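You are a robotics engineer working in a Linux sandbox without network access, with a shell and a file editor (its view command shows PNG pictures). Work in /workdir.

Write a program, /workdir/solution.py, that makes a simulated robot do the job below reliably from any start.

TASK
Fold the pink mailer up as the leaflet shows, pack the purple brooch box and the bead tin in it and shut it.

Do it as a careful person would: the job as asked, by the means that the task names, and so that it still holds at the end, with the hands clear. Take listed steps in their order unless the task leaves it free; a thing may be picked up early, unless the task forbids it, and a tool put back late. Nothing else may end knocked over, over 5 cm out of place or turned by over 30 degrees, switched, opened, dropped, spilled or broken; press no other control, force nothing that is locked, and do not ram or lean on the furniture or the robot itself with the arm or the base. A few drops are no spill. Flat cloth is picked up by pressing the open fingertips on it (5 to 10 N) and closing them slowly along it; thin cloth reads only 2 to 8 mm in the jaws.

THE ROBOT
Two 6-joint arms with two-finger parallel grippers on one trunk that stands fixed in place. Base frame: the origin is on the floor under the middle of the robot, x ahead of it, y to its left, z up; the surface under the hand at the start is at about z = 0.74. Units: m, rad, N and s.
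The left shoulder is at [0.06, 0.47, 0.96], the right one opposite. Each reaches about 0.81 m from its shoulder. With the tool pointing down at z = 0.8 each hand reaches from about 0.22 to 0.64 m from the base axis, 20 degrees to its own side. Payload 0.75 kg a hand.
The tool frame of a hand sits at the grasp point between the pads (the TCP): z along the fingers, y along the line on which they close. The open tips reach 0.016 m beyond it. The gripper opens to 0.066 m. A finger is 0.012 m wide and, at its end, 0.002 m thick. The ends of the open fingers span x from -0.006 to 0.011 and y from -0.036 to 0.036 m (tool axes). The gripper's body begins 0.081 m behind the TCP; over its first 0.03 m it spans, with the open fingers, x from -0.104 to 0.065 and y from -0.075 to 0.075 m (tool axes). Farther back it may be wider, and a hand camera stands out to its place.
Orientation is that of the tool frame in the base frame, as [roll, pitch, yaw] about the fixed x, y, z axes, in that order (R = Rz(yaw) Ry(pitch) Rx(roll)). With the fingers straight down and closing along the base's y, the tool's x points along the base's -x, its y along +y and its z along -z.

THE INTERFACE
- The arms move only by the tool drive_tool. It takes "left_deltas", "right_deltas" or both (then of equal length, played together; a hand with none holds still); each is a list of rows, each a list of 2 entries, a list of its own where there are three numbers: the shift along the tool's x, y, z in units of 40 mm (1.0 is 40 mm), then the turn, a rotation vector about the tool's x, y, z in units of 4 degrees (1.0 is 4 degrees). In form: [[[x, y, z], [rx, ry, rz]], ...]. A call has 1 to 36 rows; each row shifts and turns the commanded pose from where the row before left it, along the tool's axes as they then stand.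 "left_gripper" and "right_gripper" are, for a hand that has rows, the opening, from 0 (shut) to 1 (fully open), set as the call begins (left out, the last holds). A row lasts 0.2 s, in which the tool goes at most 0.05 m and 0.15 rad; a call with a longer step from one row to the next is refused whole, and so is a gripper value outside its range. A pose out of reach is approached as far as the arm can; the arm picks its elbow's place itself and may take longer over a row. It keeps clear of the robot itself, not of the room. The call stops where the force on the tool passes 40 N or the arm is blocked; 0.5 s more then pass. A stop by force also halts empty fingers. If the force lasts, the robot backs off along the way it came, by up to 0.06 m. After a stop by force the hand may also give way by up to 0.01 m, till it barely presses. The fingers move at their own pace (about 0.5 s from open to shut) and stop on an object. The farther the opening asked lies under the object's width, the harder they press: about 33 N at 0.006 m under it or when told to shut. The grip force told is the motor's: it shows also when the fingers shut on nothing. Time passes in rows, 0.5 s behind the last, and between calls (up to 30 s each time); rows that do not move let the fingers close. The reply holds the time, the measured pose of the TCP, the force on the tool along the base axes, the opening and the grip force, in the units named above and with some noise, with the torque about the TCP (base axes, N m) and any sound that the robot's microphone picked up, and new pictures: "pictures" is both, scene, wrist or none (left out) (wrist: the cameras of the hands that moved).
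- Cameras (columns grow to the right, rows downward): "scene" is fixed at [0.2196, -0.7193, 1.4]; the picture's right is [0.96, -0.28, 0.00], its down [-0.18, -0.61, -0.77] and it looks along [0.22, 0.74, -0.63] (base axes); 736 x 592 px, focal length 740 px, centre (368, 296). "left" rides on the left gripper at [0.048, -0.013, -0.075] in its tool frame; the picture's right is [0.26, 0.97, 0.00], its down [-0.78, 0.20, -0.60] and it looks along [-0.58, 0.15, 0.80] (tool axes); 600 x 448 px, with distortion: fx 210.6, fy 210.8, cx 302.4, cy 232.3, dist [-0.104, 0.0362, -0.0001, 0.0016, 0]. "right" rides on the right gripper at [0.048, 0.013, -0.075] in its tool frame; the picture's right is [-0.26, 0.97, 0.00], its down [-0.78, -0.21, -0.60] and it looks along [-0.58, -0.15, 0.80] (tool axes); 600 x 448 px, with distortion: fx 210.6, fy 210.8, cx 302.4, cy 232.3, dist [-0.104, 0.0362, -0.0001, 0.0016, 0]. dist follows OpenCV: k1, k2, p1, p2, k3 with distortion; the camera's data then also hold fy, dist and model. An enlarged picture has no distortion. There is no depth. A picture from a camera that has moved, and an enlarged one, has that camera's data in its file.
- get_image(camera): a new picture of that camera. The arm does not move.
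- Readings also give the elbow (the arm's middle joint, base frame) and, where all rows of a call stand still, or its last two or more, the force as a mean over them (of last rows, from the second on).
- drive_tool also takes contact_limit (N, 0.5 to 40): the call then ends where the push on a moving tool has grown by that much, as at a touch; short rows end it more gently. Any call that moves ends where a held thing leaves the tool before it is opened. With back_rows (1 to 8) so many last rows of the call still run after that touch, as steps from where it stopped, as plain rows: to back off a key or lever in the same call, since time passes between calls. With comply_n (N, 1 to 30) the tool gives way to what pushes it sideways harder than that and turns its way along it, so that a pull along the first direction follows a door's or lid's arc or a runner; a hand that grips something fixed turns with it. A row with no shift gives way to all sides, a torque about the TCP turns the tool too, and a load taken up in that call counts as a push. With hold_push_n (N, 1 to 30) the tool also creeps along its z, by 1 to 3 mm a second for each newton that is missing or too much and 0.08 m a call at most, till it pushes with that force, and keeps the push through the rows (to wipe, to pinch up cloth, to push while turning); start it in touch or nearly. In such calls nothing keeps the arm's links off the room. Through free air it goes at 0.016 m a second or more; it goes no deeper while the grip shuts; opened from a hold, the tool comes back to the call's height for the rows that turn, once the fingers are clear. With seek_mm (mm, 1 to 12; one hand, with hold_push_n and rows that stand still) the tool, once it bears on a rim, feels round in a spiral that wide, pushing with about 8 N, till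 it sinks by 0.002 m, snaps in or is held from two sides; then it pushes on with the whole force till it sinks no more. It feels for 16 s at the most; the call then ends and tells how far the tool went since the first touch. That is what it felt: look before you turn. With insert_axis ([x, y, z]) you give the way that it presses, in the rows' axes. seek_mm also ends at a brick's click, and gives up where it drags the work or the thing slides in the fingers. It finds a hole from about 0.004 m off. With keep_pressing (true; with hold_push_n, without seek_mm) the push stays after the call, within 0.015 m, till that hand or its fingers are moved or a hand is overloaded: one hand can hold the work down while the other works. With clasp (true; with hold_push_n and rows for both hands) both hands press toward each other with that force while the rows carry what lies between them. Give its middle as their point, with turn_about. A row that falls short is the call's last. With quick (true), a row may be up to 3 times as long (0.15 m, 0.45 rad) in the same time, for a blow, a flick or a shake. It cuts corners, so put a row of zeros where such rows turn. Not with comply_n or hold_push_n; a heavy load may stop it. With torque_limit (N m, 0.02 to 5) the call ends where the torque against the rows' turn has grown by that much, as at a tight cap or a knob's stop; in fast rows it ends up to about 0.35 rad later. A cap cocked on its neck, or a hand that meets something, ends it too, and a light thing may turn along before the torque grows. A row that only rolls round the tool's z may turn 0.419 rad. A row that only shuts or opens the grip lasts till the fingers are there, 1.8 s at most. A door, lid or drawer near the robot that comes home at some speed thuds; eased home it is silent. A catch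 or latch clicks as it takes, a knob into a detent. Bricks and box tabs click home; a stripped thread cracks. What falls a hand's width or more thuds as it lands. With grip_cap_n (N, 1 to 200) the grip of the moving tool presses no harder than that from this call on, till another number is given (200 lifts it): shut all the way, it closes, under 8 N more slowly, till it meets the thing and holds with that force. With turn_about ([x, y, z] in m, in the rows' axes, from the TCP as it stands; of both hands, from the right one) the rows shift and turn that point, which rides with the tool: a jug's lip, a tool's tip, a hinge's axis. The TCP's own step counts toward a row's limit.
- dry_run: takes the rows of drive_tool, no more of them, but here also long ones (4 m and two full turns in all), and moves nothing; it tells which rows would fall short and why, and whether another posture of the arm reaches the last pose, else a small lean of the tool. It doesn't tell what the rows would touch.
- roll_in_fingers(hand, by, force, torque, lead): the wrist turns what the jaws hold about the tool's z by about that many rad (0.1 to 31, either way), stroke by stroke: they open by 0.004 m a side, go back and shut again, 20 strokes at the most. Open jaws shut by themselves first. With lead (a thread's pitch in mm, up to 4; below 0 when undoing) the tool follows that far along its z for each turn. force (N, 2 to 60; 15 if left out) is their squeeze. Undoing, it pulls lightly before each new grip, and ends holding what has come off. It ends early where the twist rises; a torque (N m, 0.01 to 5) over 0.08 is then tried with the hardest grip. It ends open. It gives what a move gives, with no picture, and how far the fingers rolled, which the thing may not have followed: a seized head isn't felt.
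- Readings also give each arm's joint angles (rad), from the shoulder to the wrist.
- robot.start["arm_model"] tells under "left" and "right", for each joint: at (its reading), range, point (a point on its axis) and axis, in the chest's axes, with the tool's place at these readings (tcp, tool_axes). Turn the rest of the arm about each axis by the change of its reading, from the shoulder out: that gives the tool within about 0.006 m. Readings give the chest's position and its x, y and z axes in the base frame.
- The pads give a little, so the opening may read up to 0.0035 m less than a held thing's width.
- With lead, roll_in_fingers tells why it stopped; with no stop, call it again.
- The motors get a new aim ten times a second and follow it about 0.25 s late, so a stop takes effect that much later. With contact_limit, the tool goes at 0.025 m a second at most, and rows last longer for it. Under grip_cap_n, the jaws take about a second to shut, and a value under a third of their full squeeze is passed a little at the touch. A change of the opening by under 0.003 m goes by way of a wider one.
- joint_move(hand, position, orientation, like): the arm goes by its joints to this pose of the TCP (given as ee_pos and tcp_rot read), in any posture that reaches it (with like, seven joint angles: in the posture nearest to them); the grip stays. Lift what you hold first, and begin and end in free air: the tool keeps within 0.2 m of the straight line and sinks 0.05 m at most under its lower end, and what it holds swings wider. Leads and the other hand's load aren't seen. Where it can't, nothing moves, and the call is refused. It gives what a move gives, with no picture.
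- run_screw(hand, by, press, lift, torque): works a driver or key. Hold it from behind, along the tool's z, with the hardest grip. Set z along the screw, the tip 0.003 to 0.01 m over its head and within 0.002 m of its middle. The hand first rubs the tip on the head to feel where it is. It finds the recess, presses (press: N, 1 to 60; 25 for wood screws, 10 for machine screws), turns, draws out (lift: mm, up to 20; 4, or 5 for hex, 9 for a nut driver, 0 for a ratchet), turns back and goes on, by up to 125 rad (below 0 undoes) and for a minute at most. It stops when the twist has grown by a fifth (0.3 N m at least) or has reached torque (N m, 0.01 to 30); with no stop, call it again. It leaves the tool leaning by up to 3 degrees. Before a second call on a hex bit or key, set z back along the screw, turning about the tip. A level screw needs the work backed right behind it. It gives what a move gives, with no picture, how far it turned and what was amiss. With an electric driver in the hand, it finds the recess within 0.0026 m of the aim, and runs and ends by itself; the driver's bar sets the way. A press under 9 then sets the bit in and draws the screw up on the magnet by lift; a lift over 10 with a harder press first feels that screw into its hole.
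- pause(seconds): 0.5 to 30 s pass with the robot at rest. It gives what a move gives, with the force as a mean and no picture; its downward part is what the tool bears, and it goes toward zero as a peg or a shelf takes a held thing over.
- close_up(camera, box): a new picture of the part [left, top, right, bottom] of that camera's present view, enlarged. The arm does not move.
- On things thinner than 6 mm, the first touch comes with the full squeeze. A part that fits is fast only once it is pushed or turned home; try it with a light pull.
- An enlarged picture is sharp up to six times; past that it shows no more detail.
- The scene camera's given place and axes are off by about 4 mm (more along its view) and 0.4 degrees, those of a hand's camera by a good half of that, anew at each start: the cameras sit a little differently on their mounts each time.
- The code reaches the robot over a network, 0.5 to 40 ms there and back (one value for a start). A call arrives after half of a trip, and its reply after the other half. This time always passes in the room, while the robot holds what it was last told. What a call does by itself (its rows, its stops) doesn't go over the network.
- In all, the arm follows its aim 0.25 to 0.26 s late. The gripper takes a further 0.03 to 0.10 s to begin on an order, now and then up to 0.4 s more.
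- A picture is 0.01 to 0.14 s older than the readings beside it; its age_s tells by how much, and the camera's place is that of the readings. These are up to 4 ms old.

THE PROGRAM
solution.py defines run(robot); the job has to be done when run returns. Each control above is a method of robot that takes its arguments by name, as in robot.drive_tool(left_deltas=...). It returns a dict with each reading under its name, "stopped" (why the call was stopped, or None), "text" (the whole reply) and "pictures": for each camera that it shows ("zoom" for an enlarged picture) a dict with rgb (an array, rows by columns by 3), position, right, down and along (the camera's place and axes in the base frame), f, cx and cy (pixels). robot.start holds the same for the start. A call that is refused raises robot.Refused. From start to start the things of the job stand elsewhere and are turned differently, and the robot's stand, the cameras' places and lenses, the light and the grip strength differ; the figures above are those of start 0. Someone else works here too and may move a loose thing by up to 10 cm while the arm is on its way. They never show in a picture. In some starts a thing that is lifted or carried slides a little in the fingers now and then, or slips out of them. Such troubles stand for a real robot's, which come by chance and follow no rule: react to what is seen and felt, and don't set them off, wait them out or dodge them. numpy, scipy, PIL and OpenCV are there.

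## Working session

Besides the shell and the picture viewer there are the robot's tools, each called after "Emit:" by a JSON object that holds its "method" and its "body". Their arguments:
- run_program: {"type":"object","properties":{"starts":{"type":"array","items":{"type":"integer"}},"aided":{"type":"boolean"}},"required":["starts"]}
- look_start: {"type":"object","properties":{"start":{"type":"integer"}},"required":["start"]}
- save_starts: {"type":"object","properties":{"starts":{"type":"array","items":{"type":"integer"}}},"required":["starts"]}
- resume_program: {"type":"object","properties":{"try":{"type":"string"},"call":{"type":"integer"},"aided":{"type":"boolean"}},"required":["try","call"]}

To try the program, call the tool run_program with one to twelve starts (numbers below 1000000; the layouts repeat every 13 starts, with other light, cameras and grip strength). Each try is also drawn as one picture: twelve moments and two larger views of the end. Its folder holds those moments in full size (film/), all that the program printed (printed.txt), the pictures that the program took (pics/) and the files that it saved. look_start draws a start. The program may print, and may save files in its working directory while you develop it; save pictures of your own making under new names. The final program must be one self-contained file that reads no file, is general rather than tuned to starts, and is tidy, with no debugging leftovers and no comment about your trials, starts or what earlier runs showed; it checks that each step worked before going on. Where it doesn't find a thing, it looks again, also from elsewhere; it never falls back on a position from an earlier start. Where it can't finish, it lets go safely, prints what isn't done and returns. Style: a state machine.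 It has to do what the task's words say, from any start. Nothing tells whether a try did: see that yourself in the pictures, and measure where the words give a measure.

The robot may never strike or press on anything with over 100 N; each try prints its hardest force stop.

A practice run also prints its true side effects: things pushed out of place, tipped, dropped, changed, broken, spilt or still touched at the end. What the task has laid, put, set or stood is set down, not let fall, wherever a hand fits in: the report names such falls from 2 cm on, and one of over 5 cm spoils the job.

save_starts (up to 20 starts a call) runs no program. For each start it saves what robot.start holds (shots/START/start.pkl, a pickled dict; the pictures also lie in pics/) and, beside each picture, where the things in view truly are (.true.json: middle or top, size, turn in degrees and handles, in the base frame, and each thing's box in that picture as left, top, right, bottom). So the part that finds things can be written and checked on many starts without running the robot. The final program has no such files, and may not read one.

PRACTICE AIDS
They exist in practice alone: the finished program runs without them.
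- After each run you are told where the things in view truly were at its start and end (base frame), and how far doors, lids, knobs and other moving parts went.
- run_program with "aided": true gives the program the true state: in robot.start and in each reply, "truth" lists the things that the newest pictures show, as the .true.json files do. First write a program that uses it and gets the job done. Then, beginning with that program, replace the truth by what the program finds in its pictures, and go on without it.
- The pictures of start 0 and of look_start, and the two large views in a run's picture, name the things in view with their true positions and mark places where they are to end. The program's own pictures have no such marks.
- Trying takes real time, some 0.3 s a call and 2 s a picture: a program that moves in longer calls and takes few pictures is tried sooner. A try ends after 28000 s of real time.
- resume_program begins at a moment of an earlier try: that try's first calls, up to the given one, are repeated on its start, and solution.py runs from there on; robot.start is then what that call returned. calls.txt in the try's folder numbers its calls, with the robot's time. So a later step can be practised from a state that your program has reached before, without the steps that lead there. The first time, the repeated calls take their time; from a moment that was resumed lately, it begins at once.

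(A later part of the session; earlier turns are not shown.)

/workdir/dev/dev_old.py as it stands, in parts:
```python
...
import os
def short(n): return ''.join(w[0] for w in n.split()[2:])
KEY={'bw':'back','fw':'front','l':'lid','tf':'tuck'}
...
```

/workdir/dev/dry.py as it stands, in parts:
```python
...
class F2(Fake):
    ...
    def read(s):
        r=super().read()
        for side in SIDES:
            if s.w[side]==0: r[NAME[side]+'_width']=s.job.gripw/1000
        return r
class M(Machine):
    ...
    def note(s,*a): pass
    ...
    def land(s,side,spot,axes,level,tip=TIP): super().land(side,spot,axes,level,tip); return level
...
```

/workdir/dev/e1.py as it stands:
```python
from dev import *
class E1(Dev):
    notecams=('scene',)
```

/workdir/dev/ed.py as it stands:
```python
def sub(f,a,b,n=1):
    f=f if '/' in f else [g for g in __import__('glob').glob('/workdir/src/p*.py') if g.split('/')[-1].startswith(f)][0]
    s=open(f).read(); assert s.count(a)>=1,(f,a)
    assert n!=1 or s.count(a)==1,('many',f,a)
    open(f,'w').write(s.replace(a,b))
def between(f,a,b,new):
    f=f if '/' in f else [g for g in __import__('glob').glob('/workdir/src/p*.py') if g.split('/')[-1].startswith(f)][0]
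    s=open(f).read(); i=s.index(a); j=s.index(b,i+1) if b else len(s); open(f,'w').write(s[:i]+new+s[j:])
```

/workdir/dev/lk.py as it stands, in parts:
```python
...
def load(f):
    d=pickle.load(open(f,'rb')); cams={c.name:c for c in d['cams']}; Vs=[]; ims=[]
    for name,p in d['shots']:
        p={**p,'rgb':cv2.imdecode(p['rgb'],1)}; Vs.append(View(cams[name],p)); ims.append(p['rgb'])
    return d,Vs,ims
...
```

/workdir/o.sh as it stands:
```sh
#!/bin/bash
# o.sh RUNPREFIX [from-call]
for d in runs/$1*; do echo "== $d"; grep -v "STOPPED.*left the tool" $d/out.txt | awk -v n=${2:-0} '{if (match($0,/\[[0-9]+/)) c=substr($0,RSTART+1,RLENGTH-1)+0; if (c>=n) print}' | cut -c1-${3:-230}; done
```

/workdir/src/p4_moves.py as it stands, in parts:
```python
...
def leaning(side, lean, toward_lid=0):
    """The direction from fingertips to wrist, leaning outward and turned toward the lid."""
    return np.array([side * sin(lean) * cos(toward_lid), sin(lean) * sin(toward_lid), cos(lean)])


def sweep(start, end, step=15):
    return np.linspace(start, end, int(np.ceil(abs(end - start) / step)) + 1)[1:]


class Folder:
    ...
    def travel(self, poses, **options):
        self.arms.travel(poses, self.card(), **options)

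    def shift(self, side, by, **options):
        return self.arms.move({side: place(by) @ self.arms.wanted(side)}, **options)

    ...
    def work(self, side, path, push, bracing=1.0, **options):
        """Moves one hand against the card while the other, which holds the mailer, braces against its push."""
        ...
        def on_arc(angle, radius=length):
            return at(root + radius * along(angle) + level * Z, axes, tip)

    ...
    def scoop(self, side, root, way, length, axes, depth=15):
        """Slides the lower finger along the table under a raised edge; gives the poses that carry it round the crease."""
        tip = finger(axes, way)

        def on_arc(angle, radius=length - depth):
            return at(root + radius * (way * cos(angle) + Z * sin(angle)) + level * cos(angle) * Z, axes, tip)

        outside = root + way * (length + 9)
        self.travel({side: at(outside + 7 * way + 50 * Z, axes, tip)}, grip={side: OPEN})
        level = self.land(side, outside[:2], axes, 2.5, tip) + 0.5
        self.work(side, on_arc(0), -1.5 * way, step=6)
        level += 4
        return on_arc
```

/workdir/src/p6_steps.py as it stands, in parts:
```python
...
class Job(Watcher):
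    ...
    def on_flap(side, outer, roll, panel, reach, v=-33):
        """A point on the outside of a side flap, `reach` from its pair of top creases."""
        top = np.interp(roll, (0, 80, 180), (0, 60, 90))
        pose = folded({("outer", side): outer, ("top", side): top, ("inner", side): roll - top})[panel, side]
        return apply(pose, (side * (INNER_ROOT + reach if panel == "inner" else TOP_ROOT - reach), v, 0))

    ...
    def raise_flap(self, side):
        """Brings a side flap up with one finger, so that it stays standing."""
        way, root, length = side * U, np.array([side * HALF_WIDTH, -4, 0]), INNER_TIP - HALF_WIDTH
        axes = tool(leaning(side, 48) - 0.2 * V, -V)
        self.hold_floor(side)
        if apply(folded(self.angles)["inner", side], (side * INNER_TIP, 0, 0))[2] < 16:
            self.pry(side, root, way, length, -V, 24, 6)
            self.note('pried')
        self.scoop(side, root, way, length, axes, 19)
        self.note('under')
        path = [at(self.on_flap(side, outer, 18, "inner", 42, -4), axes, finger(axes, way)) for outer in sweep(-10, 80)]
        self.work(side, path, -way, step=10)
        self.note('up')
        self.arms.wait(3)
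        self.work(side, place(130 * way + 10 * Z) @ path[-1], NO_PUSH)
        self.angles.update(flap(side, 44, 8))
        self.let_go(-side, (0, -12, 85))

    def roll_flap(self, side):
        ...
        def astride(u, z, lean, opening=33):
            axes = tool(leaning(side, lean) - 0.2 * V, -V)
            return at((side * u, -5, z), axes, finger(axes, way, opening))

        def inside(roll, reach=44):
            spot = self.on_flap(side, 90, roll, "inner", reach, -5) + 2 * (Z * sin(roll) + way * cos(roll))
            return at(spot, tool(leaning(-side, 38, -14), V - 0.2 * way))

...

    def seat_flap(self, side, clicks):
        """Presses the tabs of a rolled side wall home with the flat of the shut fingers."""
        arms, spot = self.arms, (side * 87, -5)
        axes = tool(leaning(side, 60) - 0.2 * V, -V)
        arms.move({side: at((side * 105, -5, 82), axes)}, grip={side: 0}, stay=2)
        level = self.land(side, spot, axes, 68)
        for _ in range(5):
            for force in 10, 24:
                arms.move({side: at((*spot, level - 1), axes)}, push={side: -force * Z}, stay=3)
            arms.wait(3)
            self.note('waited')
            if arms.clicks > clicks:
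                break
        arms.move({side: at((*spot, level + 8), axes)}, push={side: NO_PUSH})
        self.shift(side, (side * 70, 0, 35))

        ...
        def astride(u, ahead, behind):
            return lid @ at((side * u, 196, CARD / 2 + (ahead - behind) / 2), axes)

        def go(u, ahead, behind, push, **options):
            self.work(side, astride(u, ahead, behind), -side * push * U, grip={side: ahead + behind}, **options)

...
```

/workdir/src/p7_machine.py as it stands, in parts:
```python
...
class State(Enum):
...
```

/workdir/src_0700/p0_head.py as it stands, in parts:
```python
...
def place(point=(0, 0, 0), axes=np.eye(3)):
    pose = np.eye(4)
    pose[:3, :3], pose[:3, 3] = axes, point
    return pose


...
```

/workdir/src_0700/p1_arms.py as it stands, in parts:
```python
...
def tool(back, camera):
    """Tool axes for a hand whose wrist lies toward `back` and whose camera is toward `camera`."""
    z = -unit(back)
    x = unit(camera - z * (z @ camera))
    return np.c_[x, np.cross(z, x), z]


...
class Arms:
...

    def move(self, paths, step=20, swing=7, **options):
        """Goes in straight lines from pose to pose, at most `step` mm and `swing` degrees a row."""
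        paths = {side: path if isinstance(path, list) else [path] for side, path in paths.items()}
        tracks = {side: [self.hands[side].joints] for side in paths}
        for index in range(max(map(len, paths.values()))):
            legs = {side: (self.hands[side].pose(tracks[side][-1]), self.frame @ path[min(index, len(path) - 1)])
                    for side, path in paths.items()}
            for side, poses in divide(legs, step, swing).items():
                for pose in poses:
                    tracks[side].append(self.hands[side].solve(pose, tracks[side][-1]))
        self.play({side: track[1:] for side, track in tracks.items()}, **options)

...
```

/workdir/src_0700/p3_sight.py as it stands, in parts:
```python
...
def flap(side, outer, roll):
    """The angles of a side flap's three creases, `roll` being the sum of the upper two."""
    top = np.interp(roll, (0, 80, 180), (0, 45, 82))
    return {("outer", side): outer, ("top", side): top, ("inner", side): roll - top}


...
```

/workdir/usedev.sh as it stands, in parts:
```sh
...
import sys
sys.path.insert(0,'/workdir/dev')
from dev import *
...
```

```bash
cd /workdir; ./o.sh 072_start5 268 200 | head -24; ./o.sh 072_start9 250 200 | head -36; ./o.sh 068 0 200 | head -50
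```

```text
== runs/072_start5
 [270 476s] look [421 -1 -96] q94 err[-1 -0.1 0.2] lwt=9
[270 476s] FLAP -1 @12:12
 [281 498s] pried dM[-0 -0 0] lwt=14 |l [-206 -5 45] e[-1.7 -1.4 -2.2] w66 |r [23 -6 3] e[-0.6 -0 -0.6] w0
 [286 504s] under dM[1 -1 0] lwt=14 |l [-182 -9 27] e[3.6 -4.9 0.4] w66 |r [24 -6 3] e[-0.4 -0.5 -0.4] w0
 [288 509s] up dM[1 -1 0] lbe=85 lfe=85 liw=10 low=69 lwt=28 |l [-83 -6 134] e[-0.8 -2.5 -0.8] w66 |r [24 -6 3] e[-0.3 -0.5 -0.4] w0
 [300 525s] look [419 -3 -96] q92 err[-1.5 0.8 0.1] low=36 rfe=75(80!)
[300 525s] SIDE_WALL -1 @13:31
 [308 547s] over dM[1 -0 0] lbe=97 lfe=97 liw=26 low=91 lwt=70 rfe=80 |l [-85 -6 54] e[1.6 -1 1 ] w33 |r [24 -7 3] e[-0.4 -1 -0.6] w0
 [312 552s] 135 dM[1 -0 0] lbe=95 lfe=95 liw=66 low=91 lwt=71 rfe=80 |l [-85 -8 49] e[1.9 -3 -3.4] w33 |r [-59 -5 36] e[-1.1 0.1 0.6] w0
 [315 556s] 180 dM[-2 6 2] lbe=90 lfe=90 liw=108 low=90 lwt=69 rfe=80 |l [-91 -7 59] e[0.6 -2.1 -0.9] w33 |r [-86 1 9] e[2.4 6.4 -0.7] w0
 [318 558s] pinned dM[-1 6 3] lbe=90 lfe=90 liw=112 low=90 lwt=68 rfe=80 |l [-90 -10 58] e[2 -5 -2.5] w33 |r [-87 -1 3] e[0.6 3.6 0.6] w0
 [326]>> heard: click, click
 [326 568s] waited dM[-0 6 3] bw=84 lbe=90 lfe=90 liw=100 low=90 lwt=80 rfe=80 |l [-85 -7 64] e[2.4 -1.9 -1.2] w0 |r [-87 -1 3] e[1.3 3.9 0.2] w0
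 [338 582s] look [423 -6 -93] q95 err[-1.6 0.2 0.3] lbe=91 lfe=90 low=89 lwt=83 liw=98
[338 582s] FLAP 1 @15:08
 [349 604s] pried dM[-2 0 0] lwt=79 riw=-0 |l [-25 -9 2] e[-0.8 -3.2 -0.7] w0 |r [202 -2 47] e[-2.1 2.3 0.6] w66
[354] STOPPED stopped in row 4 (right hand): the force on the tool passed its limit at 40 N (the reading
!! Trying to raise the side flaps: stopped in row 4 (right hand): the force on the tool passed its limit at 40 N (the readings are from after the stop); the commanded pose is now the measured one.
 [369 626s] look [422 -6 -93] q96 err[-0.9 0.7 0.3]
[369 626s] FLAP 1 @16:18
 [380 648s] pried dM[-2 -0 0] lwt=79 rwt=0 |l [-26 -7 2] e[-1.9 -0.6 -0.5] w0 |r [204 -4 46] e[-0.6 0.1 -0.5] w66
[385] STOPPED stopped in row 4 (right hand): the force on the tool passed its limit at 40 N (the reading
!! Trying to raise the side flaps: stopped in row 4 (right hand): the force on the tool passed its limit at 40 N (the readings are from after the stop); the commanded pose is now the measured one.
== runs/072_start9
 [254 444s] look [429 -9 -97] q90 err[1 -1.3 -0.3] lwt=8
[254 444s] FLAP -1 @11:19
 [265 466s] pried dM[1 -1 -0] lwt=13 rwt=-0 |l [-205 -4 47] e[-0.8 0.4 0.5] w66 |r [24 -7 3] e[0.2 -1.4 -0.7] w0
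 [270 473s] under dM[1 -1 -0] lwt=13 rwt=-0 |l [-181 -7 28] e[4.4 -3.2 1 ] w66 |r [24 -8 3] e[0.5 -1.5 -0.7] w0
 [272 477s] up dM[1 -1 -0] lbe=86 lfe=86 liw=9 low=73 lwt=25 |l [-80 -5 135] e[1.5 -1.4 0.1] w66 |r [24 -8 3] e[0.5 -1.6 -0.7] w0
 [284 493s] look [428 -9 -97] q90 err[1.5 -0.3 -0.3] low=38 riw=6(-0!)
[284 493s] SIDE_WALL -1 @12:37
 [292 515s] over dM[4 -1 -0] lbe=95 lfe=94 liw=23 low=91 lwt=73 rfe=81 |l [-85 -5 53] e[1.7 -0.3 0.8] w33 |r [25 -7 2] e[0.9 -0.7 -0.6] w0
 [296 520s] 135 dM[5 -1 -1] lbe=92 lfe=92 liw=55 low=90 lwt=83 rfe=81 |l [-85 -6 49] e[1.6 -1.4 -3.9] w33 |r [-58 -6 35] e[-0.4 -0.7 -0.7] w0
 [299 524s] 180 dM[-10 14 1] lbe=89 lfe=90 liw=80 low=89 lwt=86 rfe=81 |l [-104 3 60] e[-12.1 7.8 -0.6] w33 |r [-89 7 23] e[-1.2 11.9 14.1] w0
 [302 526s] pinned dM[-7 14 3] lbe=91 lfe=91 liw=84 low=90 lwt=80 |l [-99 -1 59] e[-7.7 4 -1 ] w33 |r [-82 5 3] e[6.3 10.2 0.6] w0
 [310 537s] waited dM[-7 14 3] lbe=89 lfe=89 liw=76 low=89 lwt=88 |l [-86 -6 62] e[0.8 -1.1 -0.6] w0 |r [-81 5 3] e[6.9 10.2 0.2] w0
 [314 543s] waited dM[-7 14 3] lbe=89 lfe=89 liw=76 low=89 lwt=88 |l [-86 -5 62] e[0.7 -0.4 -0.6] w0 |r [-81 5 3] e[7 10.2 0.2] w0
 [318 550s] waited dM[-6 14 3] lbe=89 lfe=89 liw=76 low=89 lwt=89 |l [-87 -4 62] e[-0.2 0.6 -0.6] w0 |r [-81 5 3] e[7.2 10.3 0.2] w0
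 [322 556s] waited dM[-6 14 3] lbe=89 lfe=89 liw=76 low=89 lwt=89 |l [-87 -5 62] e[0 0.5 -0.5] w0 |r [-81 5 3] e[7.3 10.4 0.2] w0
 [326 563s] waited dM[-6 14 3] lbe=89 lfe=89 liw=76 low=89 lwt=89 |l [-87 -4 62] e[-0 0.8 -0.3] w0 |r [-81 5 3] e[7.4 10.4 0.2] w0
 [338 576s] look [436 21 -97] q94 err[0.4 -0.2 -0.8] lfe=90(82!) low=50 lwt=45(52!) liw=55(48!) rbe=104 rfe=108(81!) riw=1
[338 576s] PLACE 418 @14:45
 [347 596s] slid dM[1 2 -2] lfe=82 liw=48 lwt=52 rbe=83 rfe=81 |l [-15 -30 3] e[2.4 -7.8 -0.3] w0 |r [201 0 3] e[3.2 -0.4 0.1] w0
 [356 608s] look [421 -0 -91] q94 err[0.6 -0.9 -0.4] lfe=90(82!) lwt=44(52!) liw=55(48!) rbe=84 rfe=79
[356 608s] SIDE_WALL -1 @15:32
 [364 630s] over dM[3 0 -1] lbe=88 low=84 lwt=62 |l [-88 -9 50] e[-1.8 -3.5 -2.9] w33 |r [25 -5 3] e[1.2 1.4 -0.2] w0
 [368 635s] 135 dM[4 -2 -1] lbe=89 liw=75 low=87 lwt=65 |l [-86 -10 49] e[0.2 -4.7 -3.4] w33 |r [-56 -7 31] e[1.8 -1.7 -4.6] w0
 [371 639s] 180 dM[-8 8 -1] lbe=91 liw=90 low=90 lwt=77 |l [-101 0 58] e[-9.1 5.4 -2.3] w34 |r [-87 4 18] e[0.7 8.8 8.7] w0
 [374 642s] pinned dM[-5 8 -0] lbe=90 liw=95 low=90 lwt=74 |l [-98 -2 58] e[-6.2 2.8 -2.2] w33 |r [-84 2 3] e[3.6 6.8 0.5] w0
 [382 652s] waited dM[-4 8 -0] lbe=89 liw=90 low=89 lwt=79 |l [-88 -7 63] e[-1.1 -1.9 -0.2] w0 |r [-83 2 3] e[4.7 6.7 0.3] w0
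 [386 658s] waited dM[-3 8 -0] lbe=89 liw=90 low=89 lwt=79 |l [-88 -7 63] e[-0.9 -2.1 -0.2] w0 |r [-83 2 3] e[5 6.6 0.3] w0
 [390 665s] waited dM[-3 8 -0] lbe=89 liw=90 low=89 lwt=79 |l [-88 -7 63] e[-0.6 -2.1 -0.1] w0 |r [-83 2 3] e[5.2 6.7 0.1] w0
 [394 671s] waited dM[-3 8 -0] lbe=89 liw=90 low=89 lwt=79 |l [-87 -7 63] e[-0.2 -1.7 -0.2] w0 |r [-83 2 2] e[5.5 6.9 0.1] w0
 [398 678s] waited dM[-3 8 -0] lbe=89 liw=90 low=89 lwt=79 |l [-87 -7 63] e[-0.4 -1.9 -0.6] w0 |r [-82 2 2] e[5.7 7 0.1] w0
 [410 691s] look [423 30 -93] q87 err[1.4 -0.4 -0.7] lbe=90(83!) lfe=89(82!) lwt=46(52!) liw=49(55!)
[410 691s] PLACE 418 @17:46
 [419 710s] slid dM[-0 1 -1] lbe=82 lfe=82 liw=54 lwt=52 |l [-16 -25 3] e[0.1 -4.8 -0.3] w0 |r [200 2 3] e[1.3 1.9 0.1] w0
 [428 722s] look [420 1 -90] q93 err[0.4 -0.5 -0.8] lbe=88(82!) lfe=89(82!) lwt=46(52!) liw=56
[428 722s] SIDE_WALL -1 @18:33
== runs/068_start1
[260 429s] SIDE_WALL -1 @33:02
 [281 470s] over dM[3 1 -2] lbe=90 lfe=90 liw=102 low=90 lwt=15 |l [-87 -6 50] e[-0.2 -0.5 -3 ] w34 |r [28 -7 2] e[4.3 -0.8 -0.7] w0
 [285 475s] 135 dM[4 0 -2] lbe=90 lfe=90 liw=123 low=90 lwt=13 |l [-85 -8 48] e[1.3 -2.6 -5.2] w33 |r [-57 -7 34] e[1.4 -1.7 -1.7] w0
 [288 479s] 180 dM[1 5 -1] lbe=90 lfe=90 liw=122 low=90 lwt=54 |l [-93 -7 56] e[-1.1 -1.6 -4.6] w33 |r [-86 -1 9] e[2.4 4 -0.1] w0
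 [291 481s] pinned dM[4 4 1] lbe=90 lfe=90 liw=120 low=90 lwt=59 |l [-90 -9 55] e[1.6 -4.5 -4.9] w33 |r [-86 -4 3] e[1.7 1.1 0.3] w0
 [294 484s] free dM[4 4 1] lbe=90 lfe=90 liw=120 low=90 lwt=60 |l [-104 -7 79] e[1.5 -2.2 -3.3] w0 |r [-86 -4 3] e[1.8 1.1 0.3] w0
 [299 488s] pressed 66.6 dM[4 4 1] lbe=90 lfe=90 liw=102 low=90 lwt=78 |l [-84 -7 64] e[3.4 -1.6 -1.4] w0 |r [-86 -4 2] e[2 1.4 -0.1] w0
 [301]>> heard: click, click
 [301 492s] waited dM[5 4 1] lbe=90 lfe=90 liw=100 low=90 lwt=81 |l [-83 -7 64] e[3.7 -1.5 -1.7] w0 |r [-86 -4 2] e[2.2 1.4 -0.2] w0
 [313 506s] look [434 -14 -94] q93 err[1.1 -1.1 -0.4] lbe=90 lfe=88 low=89 lwt=75 liw=85(100!)
[313 506s] SIDE_WALL 1 @34:56
 [334 550s] over dM[2 -0 -0] liw=100 lwt=80 rfe=86 rwt=2 |l [-22 -8 2] e[1.7 -1.9 -0.5] w0 |r [88 -10 47] e[1.7 -4.7 -5.4] w33
 [338 555s] 135 dM[-1 -3 -0] liw=100 lwt=80 rfe=84 rwt=2 |l [60 -12 29] e[1.5 -6.5 -6.5] w0 |r [88 -9 47] e[1.2 -4.3 -5.5] w33
 [341 559s] 180 dM[-5 -1 -0] liw=100 rfe=84 rwt=2 |l [91 -8 7] e[2.8 -2.6 -2.9] w0 |r [89 -8 65] e[-3.1 -2.9 4.4] w33
 [344 562s] pinned dM[-5 -1 -0] liw=100 rfe=83 rwt=2 |l [91 -7 3] e[3.5 -2.4 0.1] w0 |r [90 -8 62] e[-2.1 -3.1 2.1] w33
 [347 564s] free dM[-6 -2 -0] liw=100 rwt=2 |l [91 -8 3] e[3.3 -2.6 0.1] w0 |r [106 -6 84] e[0.6 -1.3 2 ] w0
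 [352 568s] pressed 62.7 dM[-6 -2 -0] tilt4 fw=91 liw=100 rfe=75 row=4 rwt=2 |l [91 -8 2] e[3.1 -2.9 -0.2] w0 |r [99 -4 45] e[12.2 1 -16.9] w0
 [354 572s] waited dM[-6 -2 -0] tilt4 fw=91 liw=100 rfe=75 row=4 rwt=2 |l [91 -8 2] e[3 -2.9 -0.2] w0 |r [99 -4 45] e[12.3 1.1 -16.9] w0
 [357 575s] pressed 62.7 dM[-6 -2 -0] tilt3 fw=91 liw=100 rfe=75 row=4 rwt=2 |l [91 -8 2] e[2.8 -2.9 -0 ] w0 |r [97 -6 46] e[9.5 -1.3 -15.4] w0
 [359 579s] waited dM[-6 -3 -0] tilt4 fw=91 liw=100 rfe=75 row=4 rwt=2 |l [91 -8 2] e[2.8 -3 -0 ] w0 |r [97 -6 46] e[10.3 -1 -15.8] w0
 [362 582s] pressed 62.7 dM[-6 -3 -0] tilt3 fw=91 liw=100 rfe=74 row=4 rwt=2 |l [90 -8 2] e[2.5 -3 -0 ] w0 |r [95 -7 47] e[8.1 -2.3 -14.7] w0
 [364 585s] waited dM[-6 -3 -0] tilt3 fw=91 liw=100 rfe=74 row=4 rwt=2 |l [90 -8 2] e[2.4 -3.1 -0.1] w0 |r [95 -7 47] e[8.5 -2.1 -14.9] w0
 [367 588s] pressed 62.7 dM[-6 -3 -0] tilt3 fw=91 liw=100 rfe=73 row=4 rwt=2 |l [90 -8 2] e[2.3 -3.2 -0 ] w0 |r [96 -9 47] e[8.8 -3.6 -14.3] w0
 [369 592s] waited dM[-6 -3 -0] tilt4 fw=91 liw=100 rfe=74 row=4 rwt=2 |l [90 -8 2] e[2.3 -3.2 -0.1] w0 |r [96 -9 47] e[9.1 -3.5 -14.5] w0
 [372 594s] pressed 62.7 dM[-6 -3 -0] tilt3 fw=91 liw=100 rfe=73 row=4 rwt=2 |l [90 -8 2] e[2 -3.2 -0 ] w0 |r [96 -8 47] e[9.4 -2.8 -14.8] w0
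 [374 598s] waited dM[-6 -3 -0] tilt4 fw=91 liw=100 rfe=73 row=4 rwt=2 |l [90 -8 2] e[2 -3.3 -0.1] w0 |r [97 -8 47] e[9.5 -2.7 -14.9] w0
 [386 611s] look [432 -2 -95] q94 err[1.4 -0.5 -0.7] fw=90 liw=85(100!) rfe=88(71!) rwt=2
[386 611s] SIDE_WALL 1 @38:09
halted
```

```bash
cd /workdir; cat dev/e2.py; ./o.sh 069 0 200 | head -60; sed -n '/def pry/,$p' src_0700/p4_moves.py;  sed -n '/def raise_flap/,/def roll_flap/p' src_0700/p6_steps.py
```

```text
from dev import *
class E2(Dev):
    def edge(s,side):
        rb=s.arms.robot; rb.get_image(camera='scene'); A=true_angles(rb.T,s.arms.frame); c=NAME[side][0]
        a=[A.get(c+k,np.nan) for k in('ow','wt','iw')]
        return a,np.nansum(np.array([128,67,60])*np.radians(a))
    def fold_side(s,side):
      for side,trials in ((RIGHT,[(36,6,5),(36,8,7),(36,8,7)]),(LEFT,[(48,6,5),(48,8,7),(28,9,7)])):
        arms=s.arms; way=side*U
        s.hold(-side, (-side * 24, -6), leaning(-side, 15, -30), entry=(0, -12, 85), camera=V - 0.2 * side * U)
        root=np.array([side*HALF_WIDTH,-4,0]); length=INNER_TIP-HALF_WIDTH
        for tilt,F,down in trials:
            axes=tool(leaning(side,tilt)-0.2*V*(tilt>30),-V); tip=finger(axes,way)
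            def on_arc(angle,radius=length): return at(root+radius*(way*cos(angle)+Z*sin(angle))+level*Z,axes,tip)
            outside=root+way*(length+8)
            s.travel({side: at(outside+25*Z,axes,tip)},grip={side:OPEN})
            met=s.land(side,outside[:2],axes,1.5,tip); level=met-0.3
            s.work(side,on_arc(0,length-4),-F*way-down*Z,bracing=0.5,step=2,stay=2)
            z0=s.tip(side,tip); a0,h0=s.edge(side)
            s.work(side,[on_arc(a,length-6) for a in (2,4)],-F*0.8*way-2.5*Z,bracing=0.7,step=4)
            z1=s.tip(side,tip); a1,h1=s.edge(side)
            out(f'{side} {tilt,F,down}: met {met:.1f} pressed {z0.round(1)} {a0} up {z1.round(1)} {a1} slip {z1[2]-met-h1:.1f}')
            s.work(side,on_arc(3,length+14),NO_PUSH)
        s.rise(side,-side,height=110)
        s.shift(-side,(-side*80,0,0))
      raise KeyboardInterrupt
== runs/069_start1
[260 429s] SIDE_WALL -1 @40:33
cur: met -0.3 pressed [222.9 -5.1 -0.1] up [222 -5.2 12.6] [2.8, 3.0, 2.8] slip 0.1 later [222.3 -4.7 13.1] [2.8, 3.4, 3.2] slip -0.2
down: met -0.1 pressed [222.7 -5.4 -0.3] up [221.4 -4.3 12.7] [3.1, 3.8, 3.5] slip -2.2 later [221.4 -4.1 13.3] [3.1, 4.0, 3.8] slip -2.2
slow: met -0.1 pressed [222.8 -4.9 -0.5] up [221.4 -4.3 13.5] [2.4, 4.7, 4.5] slip -2.0 later [221.3 -3.9 14 ] [2.4, 5.0, 4.8] slip -2.2
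t0: met 2.4 pressed [222.6 -6 1.5] up [202.3 -10.8 19.4] [0.1, 1.1, 1.2] slip 14.2 later [201.8 -10.7 20.2] [0.1, 1.1, 1.2] slip 15.0
t14: met -0.1 pressed [224 -6.6 -0.1] up [222.9 -6.5 13.5] [2.8, 4.8, 4.5] slip -3.0 later [222.4 -6.2 14.5] [2.8, 5.1, 4.9] slip -2.8
t-5: met 1.5 pressed [224.7 -4.6 0.6] up [223.4 -4.5 12.8] [1.6, 4.1, 4.0] slip -1.3 later [223.3 -4.3 13.8] [1.0, 5.1, 5.0] slip -1.1
F7: met -0.3 pressed [224.8 -3.7 -0.3] up [222.3 -3.4 14.8] [3.7, 4.4, 4.0] slip -2.5 later [222.2 -3.2 16.2] [4.1, 4.5, 4.1] slip -2.2
F13: met -0.3 pressed [222.9 -7.8 -0.5] up [221.7 -5.6 11.8] [3.2, 2.8, 2.6] slip -1.0 later [217.9 -4.5 14.9] [2.6, 4.7, 4.4] slip -0.8
cur: met -0.2 pressed [221.1 -7.6 -0.1] up [220.4 -7.5 11.3] [2.8, 2.6, 2.3] slip -0.2 later [220.4 -6.8 12.8] [2.8, 3.1, 2.8] slip 0.2
down: met -0.2 pressed [220.6 -9.7 -0.4] up [220 -9.2 11.8] [2.7, 3.7, 3.5] slip -2.0 later [219.7 -8.5 12.6] [2.7, 4.0, 3.9] slip -1.9
halted
    def pry(self, side, root, way, length, camera, top, force=8, lean=0):
        """Lifts a flat flap by the friction of a fingertip on its edge, till it keeps some of the bend."""
        axes = tool(way * sin(6) + leaning(side, lean), camera)
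        tip = finger(axes, way)

        def along(angle):
            return way * cos(angle) + Z * sin(angle)

        def on_arc(angle, radius=length):
            return at(root + radius * along(angle) + level * Z, axes, tip)

        outside = root + way * (length + 6)
        self.travel({side: at(outside + 45 * Z, axes, tip)}, grip={side: OPEN})
        level = self.land(side, outside[:2], axes, 1.5, tip) - 0.3
        self.work(side, on_arc(0, length - 1), -10 * way - 2 * Z, bracing=0.5, step=2, stay=2)
        self.work(side, [on_arc(angle) for angle in sweep(0, top, 8)], -force * along(top / 2), bracing=0.7, step=11)
        self.arms.wait(2)
        self.work(side, on_arc(top - 8, length + 16), NO_PUSH)

    def scoop(self, side, root, way, length, axes, depth=15, level=7):
        """Slides the lower finger under a raised edge; gives the poses that carry it round the crease."""
        tip = finger(axes, way)

        def on_arc(angle, radius=length - depth):
            return at(root + radius * (way * cos(angle) + Z * sin(angle)) + level * cos(angle) * Z, axes, tip)

        self.travel({side: place(45 * Z) @ on_arc(0, length + 16)}, grip={side: OPEN})
        self.arms.move({side: on_arc(0, length + 8)}, step=12)
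        self.arms.move({side: on_arc(0)}, step=6)
        return on_arc
    def raise_flap(self, side):
        """Brings a side flap up and over with one finger, so that it stays standing."""
        arms, way = self.arms, side * U
        root, length = np.array([side * HALF_WIDTH, -4, 0]), INNER_TIP - HALF_WIDTH
        axes = tool(leaning(side, 48) - 0.2 * V, -V)
        tip = finger(axes, way)
        if apply(folded(self.angles)["inner", side], (side * INNER_TIP, 0, 0))[2] < 16:
            self.pry(side, root + 64.4 * way, way, length - 64.4, -V, 55)
        self.scoop(side, root, way, length - 4, axes)
        shapes = (5, 20), (16, 22), (30, 26), (45, 28), (60, 28), (77, 28)
        path = [at(self.on_flap(side, *shape, "inner", 44, -4), axes, tip) for shape in shapes]
        self.work(side, path, -way, step=10)
        arms.wait(3)
        self.work(side, place(130 * way + 10 * Z) @ path[-1], NO_PUSH)
        self.angles.update(flap(side, 42, 28))

    def roll_flap(self, side):
```

```bash
cd /workdir; cp -r src src_0740; cat dev/ed.py; cat > /tmp/e.py <<'EOF'
import sys; sys.path.insert(0,'/workdir/dev')
from ed import *
sub('p4','''        level = self.land(side, outside[:2], axes, 2.5, tip) + 0.5
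        self.work(side, on_arc(0), -1.5 * way, step=6)
        level += 4
''','''        level = self.land(side, outside[:2], axes, 2.5, tip) + 4
        self.work(side, [on_arc(0, length + 7), on_arc(0)], NO_PUSH, step=6)
''')
sub('p6','self.pry(side, root, way, length, -V, 24, 6)','self.pry(side, root + 64.4 * way, way, length - 64.4, -V, 48, 9)')
sub('p6','self.on_flap(side, outer, 18, "inner", 42, -4)','self.on_flap(side, outer, 22, "inner", 42, -4)')
sub('p6','top = np.interp(roll, (0, 80, 180), (0, 60, 90))','top = np.interp(roll, (0, 80, 180), (0, 58, 66))')
between('p6','        def inside(roll, reach=44):','    def seat_flap','''        def inside(roll, reach=None):
            reach = reach or np.interp(roll, (90, 180), (50, 37))
            spot = self.on_flap(side, 90, roll, "inner", reach, -5) + 2 * (Z * sin(roll) + way * cos(roll))
            return at(spot, tool(leaning(-side, 38, -14), V - 0.2 * way))

        self.travel({side: astride(262, 22, 50, OPEN)}, grip={side: OPEN})
        self.work(side, [astride(u, z, 50, OPEN) for u, z in ((200, 20), (135, 28), (103, 42))], -2 * way, step=12)
        self.note('upright')
        self.work(side, astride(102, 50, 46), -2 * way - 2 * Z, grip={side: 33}, stay=2)
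        self.note('over')
        self.shift(-side, 40 * Z, push={-side: NO_PUSH})
        arms.move({-side: [place(-35 * way + 8 * Z) @ inside(50), inside(50)]})
        self.work(-side, [inside(roll) for roll in sweep(50, 110)], 1.5 * way - 1.5 * Z, step=9)
        self.note('110')
        arms.move({side: astride(100, 46, 60), -side: inside(135)}, push={side: -3 * way, -side: 3 * way - Z}, step=8, swing=5)
        self.note('135')
        self.work(-side, [inside(roll) for roll in sweep(135, 180)], 6 * way + 2 * Z, step=6, stay=2)
        self.note('180')
        self.work(-side, inside(180, 62), 5 * way - 4 * Z, step=5, stay=1)
        self.work(-side, inside(180, 62), 2 * way - 16 * Z, stay=2)
        self.note('pinned')
        arms.move({side: astride(118, 58, 60)}, push={side: NO_PUSH})
        self.angles.update({**flap(side, 90, 180), ("back ear", side): 90, ("front ear", side): 90})

''')
EOF
python /tmp/e.py; sed -n '/def roll_flap/,/def fold_side/p' src/p6_steps.py
cat > solution.py <<'EOF'
import sys
sys.path.insert(0,'/workdir/dev')
from e1 import *
def run(robot):
    go(robot,path=['063_start1:260','063_start8:294'],first=(State.FLAP,-1),stop=lambda s:s[0] is State.WINGS,cls=E1,minutes=12)
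EOF
```

```text
def sub(f,a,b,n=1):
    f=f if '/' in f else [g for g in __import__('glob').glob('/workdir/src/p*.py') if g.split('/')[-1].startswith(f)][0]
    s=open(f).read(); assert s.count(a)>=1,(f,a)
    assert n!=1 or s.count(a)==1,('many',f,a)
    open(f,'w').write(s.replace(a,b))
def between(f,a,b,new):
    f=f if '/' in f else [g for g in __import__('glob').glob('/workdir/src/p*.py') if g.split('/')[-1].startswith(f)][0]
    s=open(f).read(); i=s.index(a); j=s.index(b,i+1) if b else len(s); open(f,'w').write(s[:i]+new+s[j:])
    def roll_flap(self, side):
        """One hand pushes the flap over the ears; the other takes over, folds it down and pins the floor before it."""
        arms, way = self.arms, side * U

        def astride(u, z, lean, opening=33):
            axes = tool(leaning(side, lean) - 0.2 * V, -V)
            return at((side * u, -5, z), axes, finger(axes, way, opening))

        def inside(roll, reach=None):
            reach = reach or np.interp(roll, (90, 180), (50, 37))
            spot = self.on_flap(side, 90, roll, "inner", reach, -5) + 2 * (Z * sin(roll) + way * cos(roll))
            return at(spot, tool(leaning(-side, 38, -14), V - 0.2 * way))

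        self.travel({side: astride(262, 22, 50, OPEN)}, grip={side: OPEN})
        self.work(side, [astride(u, z, 50, OPEN) for u, z in ((200, 20), (135, 28), (103, 42))], -2 * way, step=12)
        self.note('upright')
        self.work(side, astride(102, 50, 46), -2 * way - 2 * Z, grip={side: 33}, stay=2)
        self.note('over')
        self.shift(-side, 40 * Z, push={-side: NO_PUSH})
        arms.move({-side: [place(-35 * way + 8 * Z) @ inside(50), inside(50)]})
        self.work(-side, [inside(roll) for roll in sweep(50, 110)], 1.5 * way - 1.5 * Z, step=9)
        self.note('110')
        arms.move({side: astride(100, 46, 60), -side: inside(135)}, push={side: -3 * way, -side: 3 * way - Z}, step=8, swing=5)
        self.note('135')
        self.work(-side, [inside(roll) for roll in sweep(135, 180)], 6 * way + 2 * Z, step=6, stay=2)
        self.note('180')
        self.work(-side, inside(180, 62), 5 * way - 4 * Z, step=5, stay=1)
        self.work(-side, inside(180, 62), 2 * way - 16 * Z, stay=2)
        self.note('pinned')
        arms.move({side: astride(118, 58, 60)}, push={side: NO_PUSH})
        self.angles.update({**flap(side, 90, 180), ("back ear", side): 90, ("front ear", side): 90})

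    def seat_flap(self, side, clicks):
        """Presses the tabs of a rolled side wall home with the flat of the shut fingers."""
        arms, spot = self.arms, (side * 87, -5)
        axes = tool(leaning(side, 60) - 0.2 * V, -V)
        arms.move({side: at((side * 105, -5, 82), axes)}, grip={side: 0}, stay=2)
        level = self.land(side, spot, axes, 68)
        for _ in range(5):
            for force in 10, 24:
                arms.move({side: at((*spot, level - 1), axes)}, push={side: -force * Z}, stay=3)
            arms.wait(3)
            self.note('waited')
            if arms.clicks > clicks:
                break
        arms.move({side: at((*spot, level + 8), axes)}, push={side: NO_PUSH})
        self.shift(side, (side * 70, 0, 35))

    def fold_side(self, side):
```

```bash
cd /workdir; cat > /tmp/e.py <<'EOF'
import sys; sys.path.insert(0,'/workdir/dev')
from ed import *
between('p6','        level = self.land(side, spot, axes, 68)','        arms.move({side: at((*spot, level + 8), axes)}','''        level, force = self.land(side, spot, axes, 68), 10
        for _ in range(16):
            arms.move({side: at((*spot, level - 1), axes)}, push={side: -force * Z}, stay=4)
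            self.note(f'force {force:.1f} felt {arms.felt(side):.0f}', False)
            if arms.clicks > clicks:
                break
            force = min(28, force + np.clip(0.5 * (35 - arms.felt(side)), -2, 4))
        self.note('seated')
''')
sub('p1','''    def move(self, paths''','''    def felt(self, side):
        return np.linalg.norm(self.reading[NAME[side] + "_contact_force"])

    def move(self, paths''')
EOF
python /tmp/e.py; cat dev/lib.py | head -30
```

```text
"""dev loader: executes the parts in one namespace"""
import glob,pickle,sys,time
for _f in sorted(glob.glob('/workdir/src/p*.py')):
    exec(compile(open(_f).read(),_f,'exec'))
np.set_printoptions(precision=1, suppress=True, linewidth=200)
DRY='dry' in sys.argv[0]
```

Emit:
{"method": "resume_program", "body": {"try": "063_start8", "call": 294, "aided": true}}

```text
start 8: the program crashed; ended at 485 s after 0 calls; force stops 0; side effects: none; picture: runs/073_start8/film.png
truly, at the start (base frame, m): pink mailer middle [0.348, 0.129, 0.741], turned -94.0 degrees; purple brooch box middle [0.313, 0.414, 0.749], turned -3.0 degrees; pink mailer inside top [0.352, 0.128, 0.743], turned -94.0 degrees; bead tin middle [0.401, -0.297, 0.748], turned 77.0 degrees; pink mailer right wall top middle [0.337, -0.034, 0.741], turned to 0.0 degrees (shut 90.0, open 0.0); pink mailer right outer wall middle [0.339, 0.0, 0.741], turned to 0.0 degrees (shut 90.0, open 0.0); pink mailer right inner wall middle [0.335, -0.067, 0.741], turned to 0.0 degrees (shut 90.0, open 0.0); pink mailer left back ear middle [0.446, 0.245, 0.741], turned to 0.0 degrees (shut 90.0, open 0.0); pink mailer right back ear middle [0.43, 0.001, 0.741], turned to 0.0 degrees (shut 90.0, open 0.0);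 pink mailer left inner wall middle [0.36, 0.324, 0.741], turned to 0.0 degrees (shut 90.0, open 0.0); pink mailer left wall top middle [0.358, 0.291, 0.741], turned to 0.0 degrees (shut 90.0, open 0.0); pink mailer right front ear middle [0.249, 0.012, 0.741], turned to -0.0 degrees (shut 90.0, open 0.0); pink mailer left lid wing middle [0.538, 0.226, 0.741], turned to 0.0 degrees (shut 90.0, open 0.0); pink mailer left outer wall middle [0.356, 0.257, 0.741], turned to 0.0 degrees (shut 90.0, open 0.0); pink mailer back wall middle [0.44, 0.123, 0.741], turned to -0.0 degrees (shut 90.0, open 0.0); pink mailer right lid wing middle [0.524, 0.007, 0.741], turned to 0.0 degrees (shut 90.0, open 0.0)
truly, at the end (base frame, m): pink mailer middle [0.441, -0.024, 0.741], turned -94.0 degrees; purple brooch box middle [0.409, 0.485, 0.749], turned -1.0 degrees; pink mailer inside top [0.445, -0.024, 0.743], turned -94.0 degrees; bead tin middle [0.402, -0.4, 0.748], turned 180.0 degrees; pink mailer right front ear middle [0.396, -0.119, 0.774], turned to 83.0 degrees (shut 90.0, open 0.0); pink mailer left front ear middle [0.41, 0.074, 0.774], turned to 89.3 degrees (shut 90.0, open 0.0); pink mailer right lid wing middle [0.514, -0.139, 0.862], turned to 0.0 degrees (shut 90.0, open 0.0); pink mailer left lid wing middle [0.528, 0.08, 0.862], turned to 3.2 degrees (shut 90.0, open 0.0); pink mailer front wall middle [0.376, -0.02, 0.772], turned to 83.3 degrees (shut 90.0, open 0.0); pink mailer right back ear middle [0.473, -0.126, 0.775], turned to 81.2 degrees (shut 90.0, open 0.0); pink mailer right outer wall middle [0.432, -0.153, 0.742], turned to 0.0 degrees (shut 90.0, open 0.0); pink mailer right wall top middle [0.43, -0.186, 0.742], turned to 0.0 degrees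 (shut 90.0, open 0.0); pink mailer left back ear middle [0.487, 0.072, 0.775], turned to 81.3 degrees (shut 90.0, open 0.0); pink mailer tuck flap middle [0.535, -0.03, 0.947], turned to 0.2 degrees (shut 90.0, open 0.0); pink mailer left wall top middle [0.452, 0.139, 0.742], turned to 0.4 degrees (shut 90.0, open 0.0); pink mailer left outer wall middle [0.45, 0.105, 0.742], turned to 0.0 degrees (shut 90.0, open 0.0)
truly, parts that move: pink mailer right wall top turns from 90 (shut) to 0 (open) degrees: 0 at the start, 0 to 0 on the way, 0 at the end; pink mailer right outer wall turns from 90 (shut) to 0 (open) degrees: 0 at the start, 0 to 0 on the way, 0 at the end; pink mailer right inner wall turns from 90 (shut) to 0 (open) degrees: 0 at the start, 0 to 0 on the way, 0 at the end; pink mailer left back ear turns from 90 (shut) to 0 (open) degrees: 0 at the start, 0 to 81.3 on the way, 81.3 at the end; pink mailer right back ear turns from 90 (shut) to 0 (open) degrees: 0 at the start, 0 to 81.2 on the way, 81.2 at the end; pink mailer left inner wall turns from 90 (shut) to 0 (open) degrees: 0 at the start, 0 to 0 on the way, 0 at the end; pink mailer left wall top turns from 90 (shut) to 0 (open) degrees: 0 at the start, 0 to 0.4 on the way, 0.4 at the end; pink mailer right front ear turns from 90 (shut) to 0 (open) degrees: -0 at the start, -0 to 83 on the way, 83 at the end
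Traceback (most recent call last):
  File "solution.py", line 5, in run
    go(robot,path=['063_start1:260','063_start8:294'],first=(State.FLAP,-1),stop=lambda s:s[0] is State.WINGS,cls=E1,minutes=12)
    ~~^^^^^^^^^^^^^^^^^^^^^^^^^^^^^^^^^^^^^^^^^^^^^^^^^^^^^^^^^^^^^^^^^^^^^^^^^^^^^^^^^^^^^^^^^^^^^^^^^^^^^^^^^^^^^^^^^^^^^^^^^^
  File "/workdir/dev/dev.py", line 107, in go
    j=cls.__new__(cls); j.__dict__,step=pickle.load(open(path,'rb')); j.arms.robot=Count(robot,j.n); j.arms.reading=robot.start; step=first or step; j.arms.__dict__.setdefault('aligned',True); j.arms.__dict__.setdefault('clicks',0); j.__dict__.setdefault('placings',0)
                                        ~~~~~~~~~~~^^^^^^^^^^^^^^^^^
ValueError: 'slide the mailer into reach' is not a valid State
```

```bash
cd /workdir; python - <<'EOF'
s=open('dev/dev.py').read()
s=s.replace("def short(n):","State._missing_=classmethod(lambda c,v:c.LOOK)\ndef short(n):",1)
open('dev/dev.py','w').write(s)
EOF
cd dev; python -c "
from dev import *
d,st=pickle.load(open('/workdir/runs/063_start8/st294.pkl','rb')); print(st,d.keys(),d['tries'])"
```

```text
(<State.SIDE_WALL: 'roll the side walls over the ears'>, -1) dict_keys(['arms', 'angles', 'cameras', 'scene', 'views', 'whole_scene', 'places', 'load', 'set_in', 'tries', 'base', 'n', 'D']) Counter({(<State.BACK_WALL: 'raise the back wall'>,): 2, (<State.SURVEY: 'find the blank'>,): 1, (<State.CLEAR: 'move the things clear of the blank'>, 'brooch box'): 1, (<State.CLEAR: 'move the things clear of the blank'>, 'bead tin'): 1, (<State.LOOK: 'see how the mailer stands'>, 305): 1, (<State.FRONT_WALL: 'raise the front wall'>,): 1, (<State.EARS: 'fold the ears in'>, -1): 1, (<State.EARS: 'fold the ears in'>, 1): 1, (<State.LOOK: 'see how the mailer stands'>,): 0})
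```

Emit:
{"method": "resume_program", "body": {"try": "063_start8", "call": 294, "aided": true}}

```text
start 8: the program ran to its end; ended at 807 s after 202 calls; force stops 2, the hardest at 40 N; side effects: none; picture: runs/074_start8/film.png
truly, at the start (base frame, m): pink mailer middle [0.348, 0.129, 0.741], turned -94.0 degrees; purple brooch box middle [0.313, 0.414, 0.749], turned -3.0 degrees; pink mailer inside top [0.352, 0.128, 0.743], turned -94.0 degrees; bead tin middle [0.401, -0.297, 0.748], turned 77.0 degrees; pink mailer right wall top middle [0.337, -0.034, 0.741], turned to 0.0 degrees (shut 90.0, open 0.0); pink mailer right outer wall middle [0.339, 0.0, 0.741], turned to 0.0 degrees (shut 90.0, open 0.0); pink mailer right inner wall middle [0.335, -0.067, 0.741], turned to 0.0 degrees (shut 90.0, open 0.0); pink mailer left back ear middle [0.446, 0.245, 0.741], turned to 0.0 degrees (shut 90.0, open 0.0); pink mailer right back ear middle [0.43, 0.001, 0.741], turned to 0.0 degrees (shut 90.0, open 0.0); pink mailer left inner wall middle [0.36, 0.324, 0.741], turned to 0.0 degrees (shut 90.0, open 0.0); pink mailer left wall top middle [0.358, 0.291, 0.741], turned to 0.0 degrees (shut 90.0, open 0.0); pink mailer right front ear middle [0.249, 0.012, 0.741], turned to -0.0 degrees (shut 90.0, open 0.0); pink mailer left lid wing middle [0.538, 0.226, 0.741], turned to 0.0 degrees (shut 90.0, open 0.0); pink mailer left outer wall middle [0.356, 0.257, 0.741], turned to 0.0 degrees (shut 90.0, open 0.0); pink mailer back wall middle [0.44, 0.123, 0.741], turned to -0.0 degrees (shut 90.0, open 0.0); pink mailer right lid wing middle [0.524, 0.007, 0.741], turned to 0.0 degrees (shut 90.0, open 0.0)
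truly, at the end (base frame, m): pink mailer middle [0.425, -0.013, 0.741], turned -89.0 degrees; purple brooch box middle [0.409, 0.485, 0.749], turned -1.0 degrees; pink mailer inside top [0.429, -0.013, 0.743], turned -89.0 degrees; bead tin middle [0.402, -0.4, 0.748], turned 180.0 degrees; pink mailer left inner wall middle [0.423, 0.106, 0.805], turned to 65.6 degrees (shut 90.0, open 0.0); pink mailer right front ear middle [0.388, -0.112, 0.774], turned to 82.3 degrees (shut 90.0, open 0.0); pink mailer left wall top middle [0.423, 0.131, 0.786], turned to 39.4 degrees (shut 90.0, open 0.0); pink mailer left front ear middle [0.385, 0.082, 0.774], turned to 88.9 degrees (shut 90.0, open 0.0); pink mailer left lid wing middle [0.506, 0.098, 0.862], turned to 3.3 degrees (shut 90.0, open 0.0); pink mailer right lid wing middle [0.511, -0.121, 0.862], turned to 0.0 degrees (shut 90.0, open 0.0); pink mailer left outer wall middle [0.423, 0.108, 0.762], turned to 42.0 degrees (shut 90.0, open 0.0); pink mailer front wall middle [0.36, -0.014, 0.771], turned to 82.4 degrees (shut 90.0, open 0.0); pink mailer right back ear middle [0.467, -0.112, 0.775], turned to 80.6 degrees (shut 90.0, open 0.0); pink mailer left back ear middle [0.464, 0.087, 0.775], turned to 81.1 degrees (shut 90.0, open 0.0); pink mailer right outer wall middle [0.427, -0.142, 0.742], turned to 0.0 degrees (shut 90.0, open 0.0); pink mailer right wall top middle [0.428, -0.176, 0.742], turned to -0.1 degrees (shut 90.0, open 0.0)
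truly, parts that move: pink mailer right wall top turns from 90 (shut) to 0 (open) degrees: 0 at the start, -0.2 to 0 on the way, -0.1 at the end; pink mailer right outer wall turns from 90 (shut) to 0 (open) degrees: 0 at the start, 0 to 0.5 on the way, 0 at the end; pink mailer right inner wall turns from 90 (shut) to 0 (open) degrees: 0 at the start, 0 to 0.2 on the way, 0.1 at the end; pink mailer left back ear turns from 90 (shut) to 0 (open) degrees: 0 at the start, 0 to 99.5 on the way, 81.1 at the end; pink mailer right back ear turns from 90 (shut) to 0 (open) degrees: 0 at the start, 0 to 81.2 on the way, 80.6 at the end; pink mailer left inner wall turns from 90 (shut) to 0 (open) degrees: 0 at the start, 0 to 118.4 on the way, 65.6 at the end; pink mailer left wall top turns from 90 (shut) to 0 (open) degrees: 0 at the start, 0 to 72.9 on the way, 39.4 at the end; pink mailer right front ear turns from 90 (shut) to 0 (open) degrees: -0 at the start, -0 to 83 on the way, 82.3 at the end
Trying to roll the side walls over the ears: stopped in row 6 (right hand): the force on the tool passed its limit at 40 N (the readings are from after the stop) (hand on the other arm); the commanded pose is now the measured one.
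Trying to roll the side walls over the ears: stopped in row 6 (right hand): the force on the tool passed its limit at 40 N (the readings are from after the stop) (hand on the other arm); the commanded pose is now the measured one.
```

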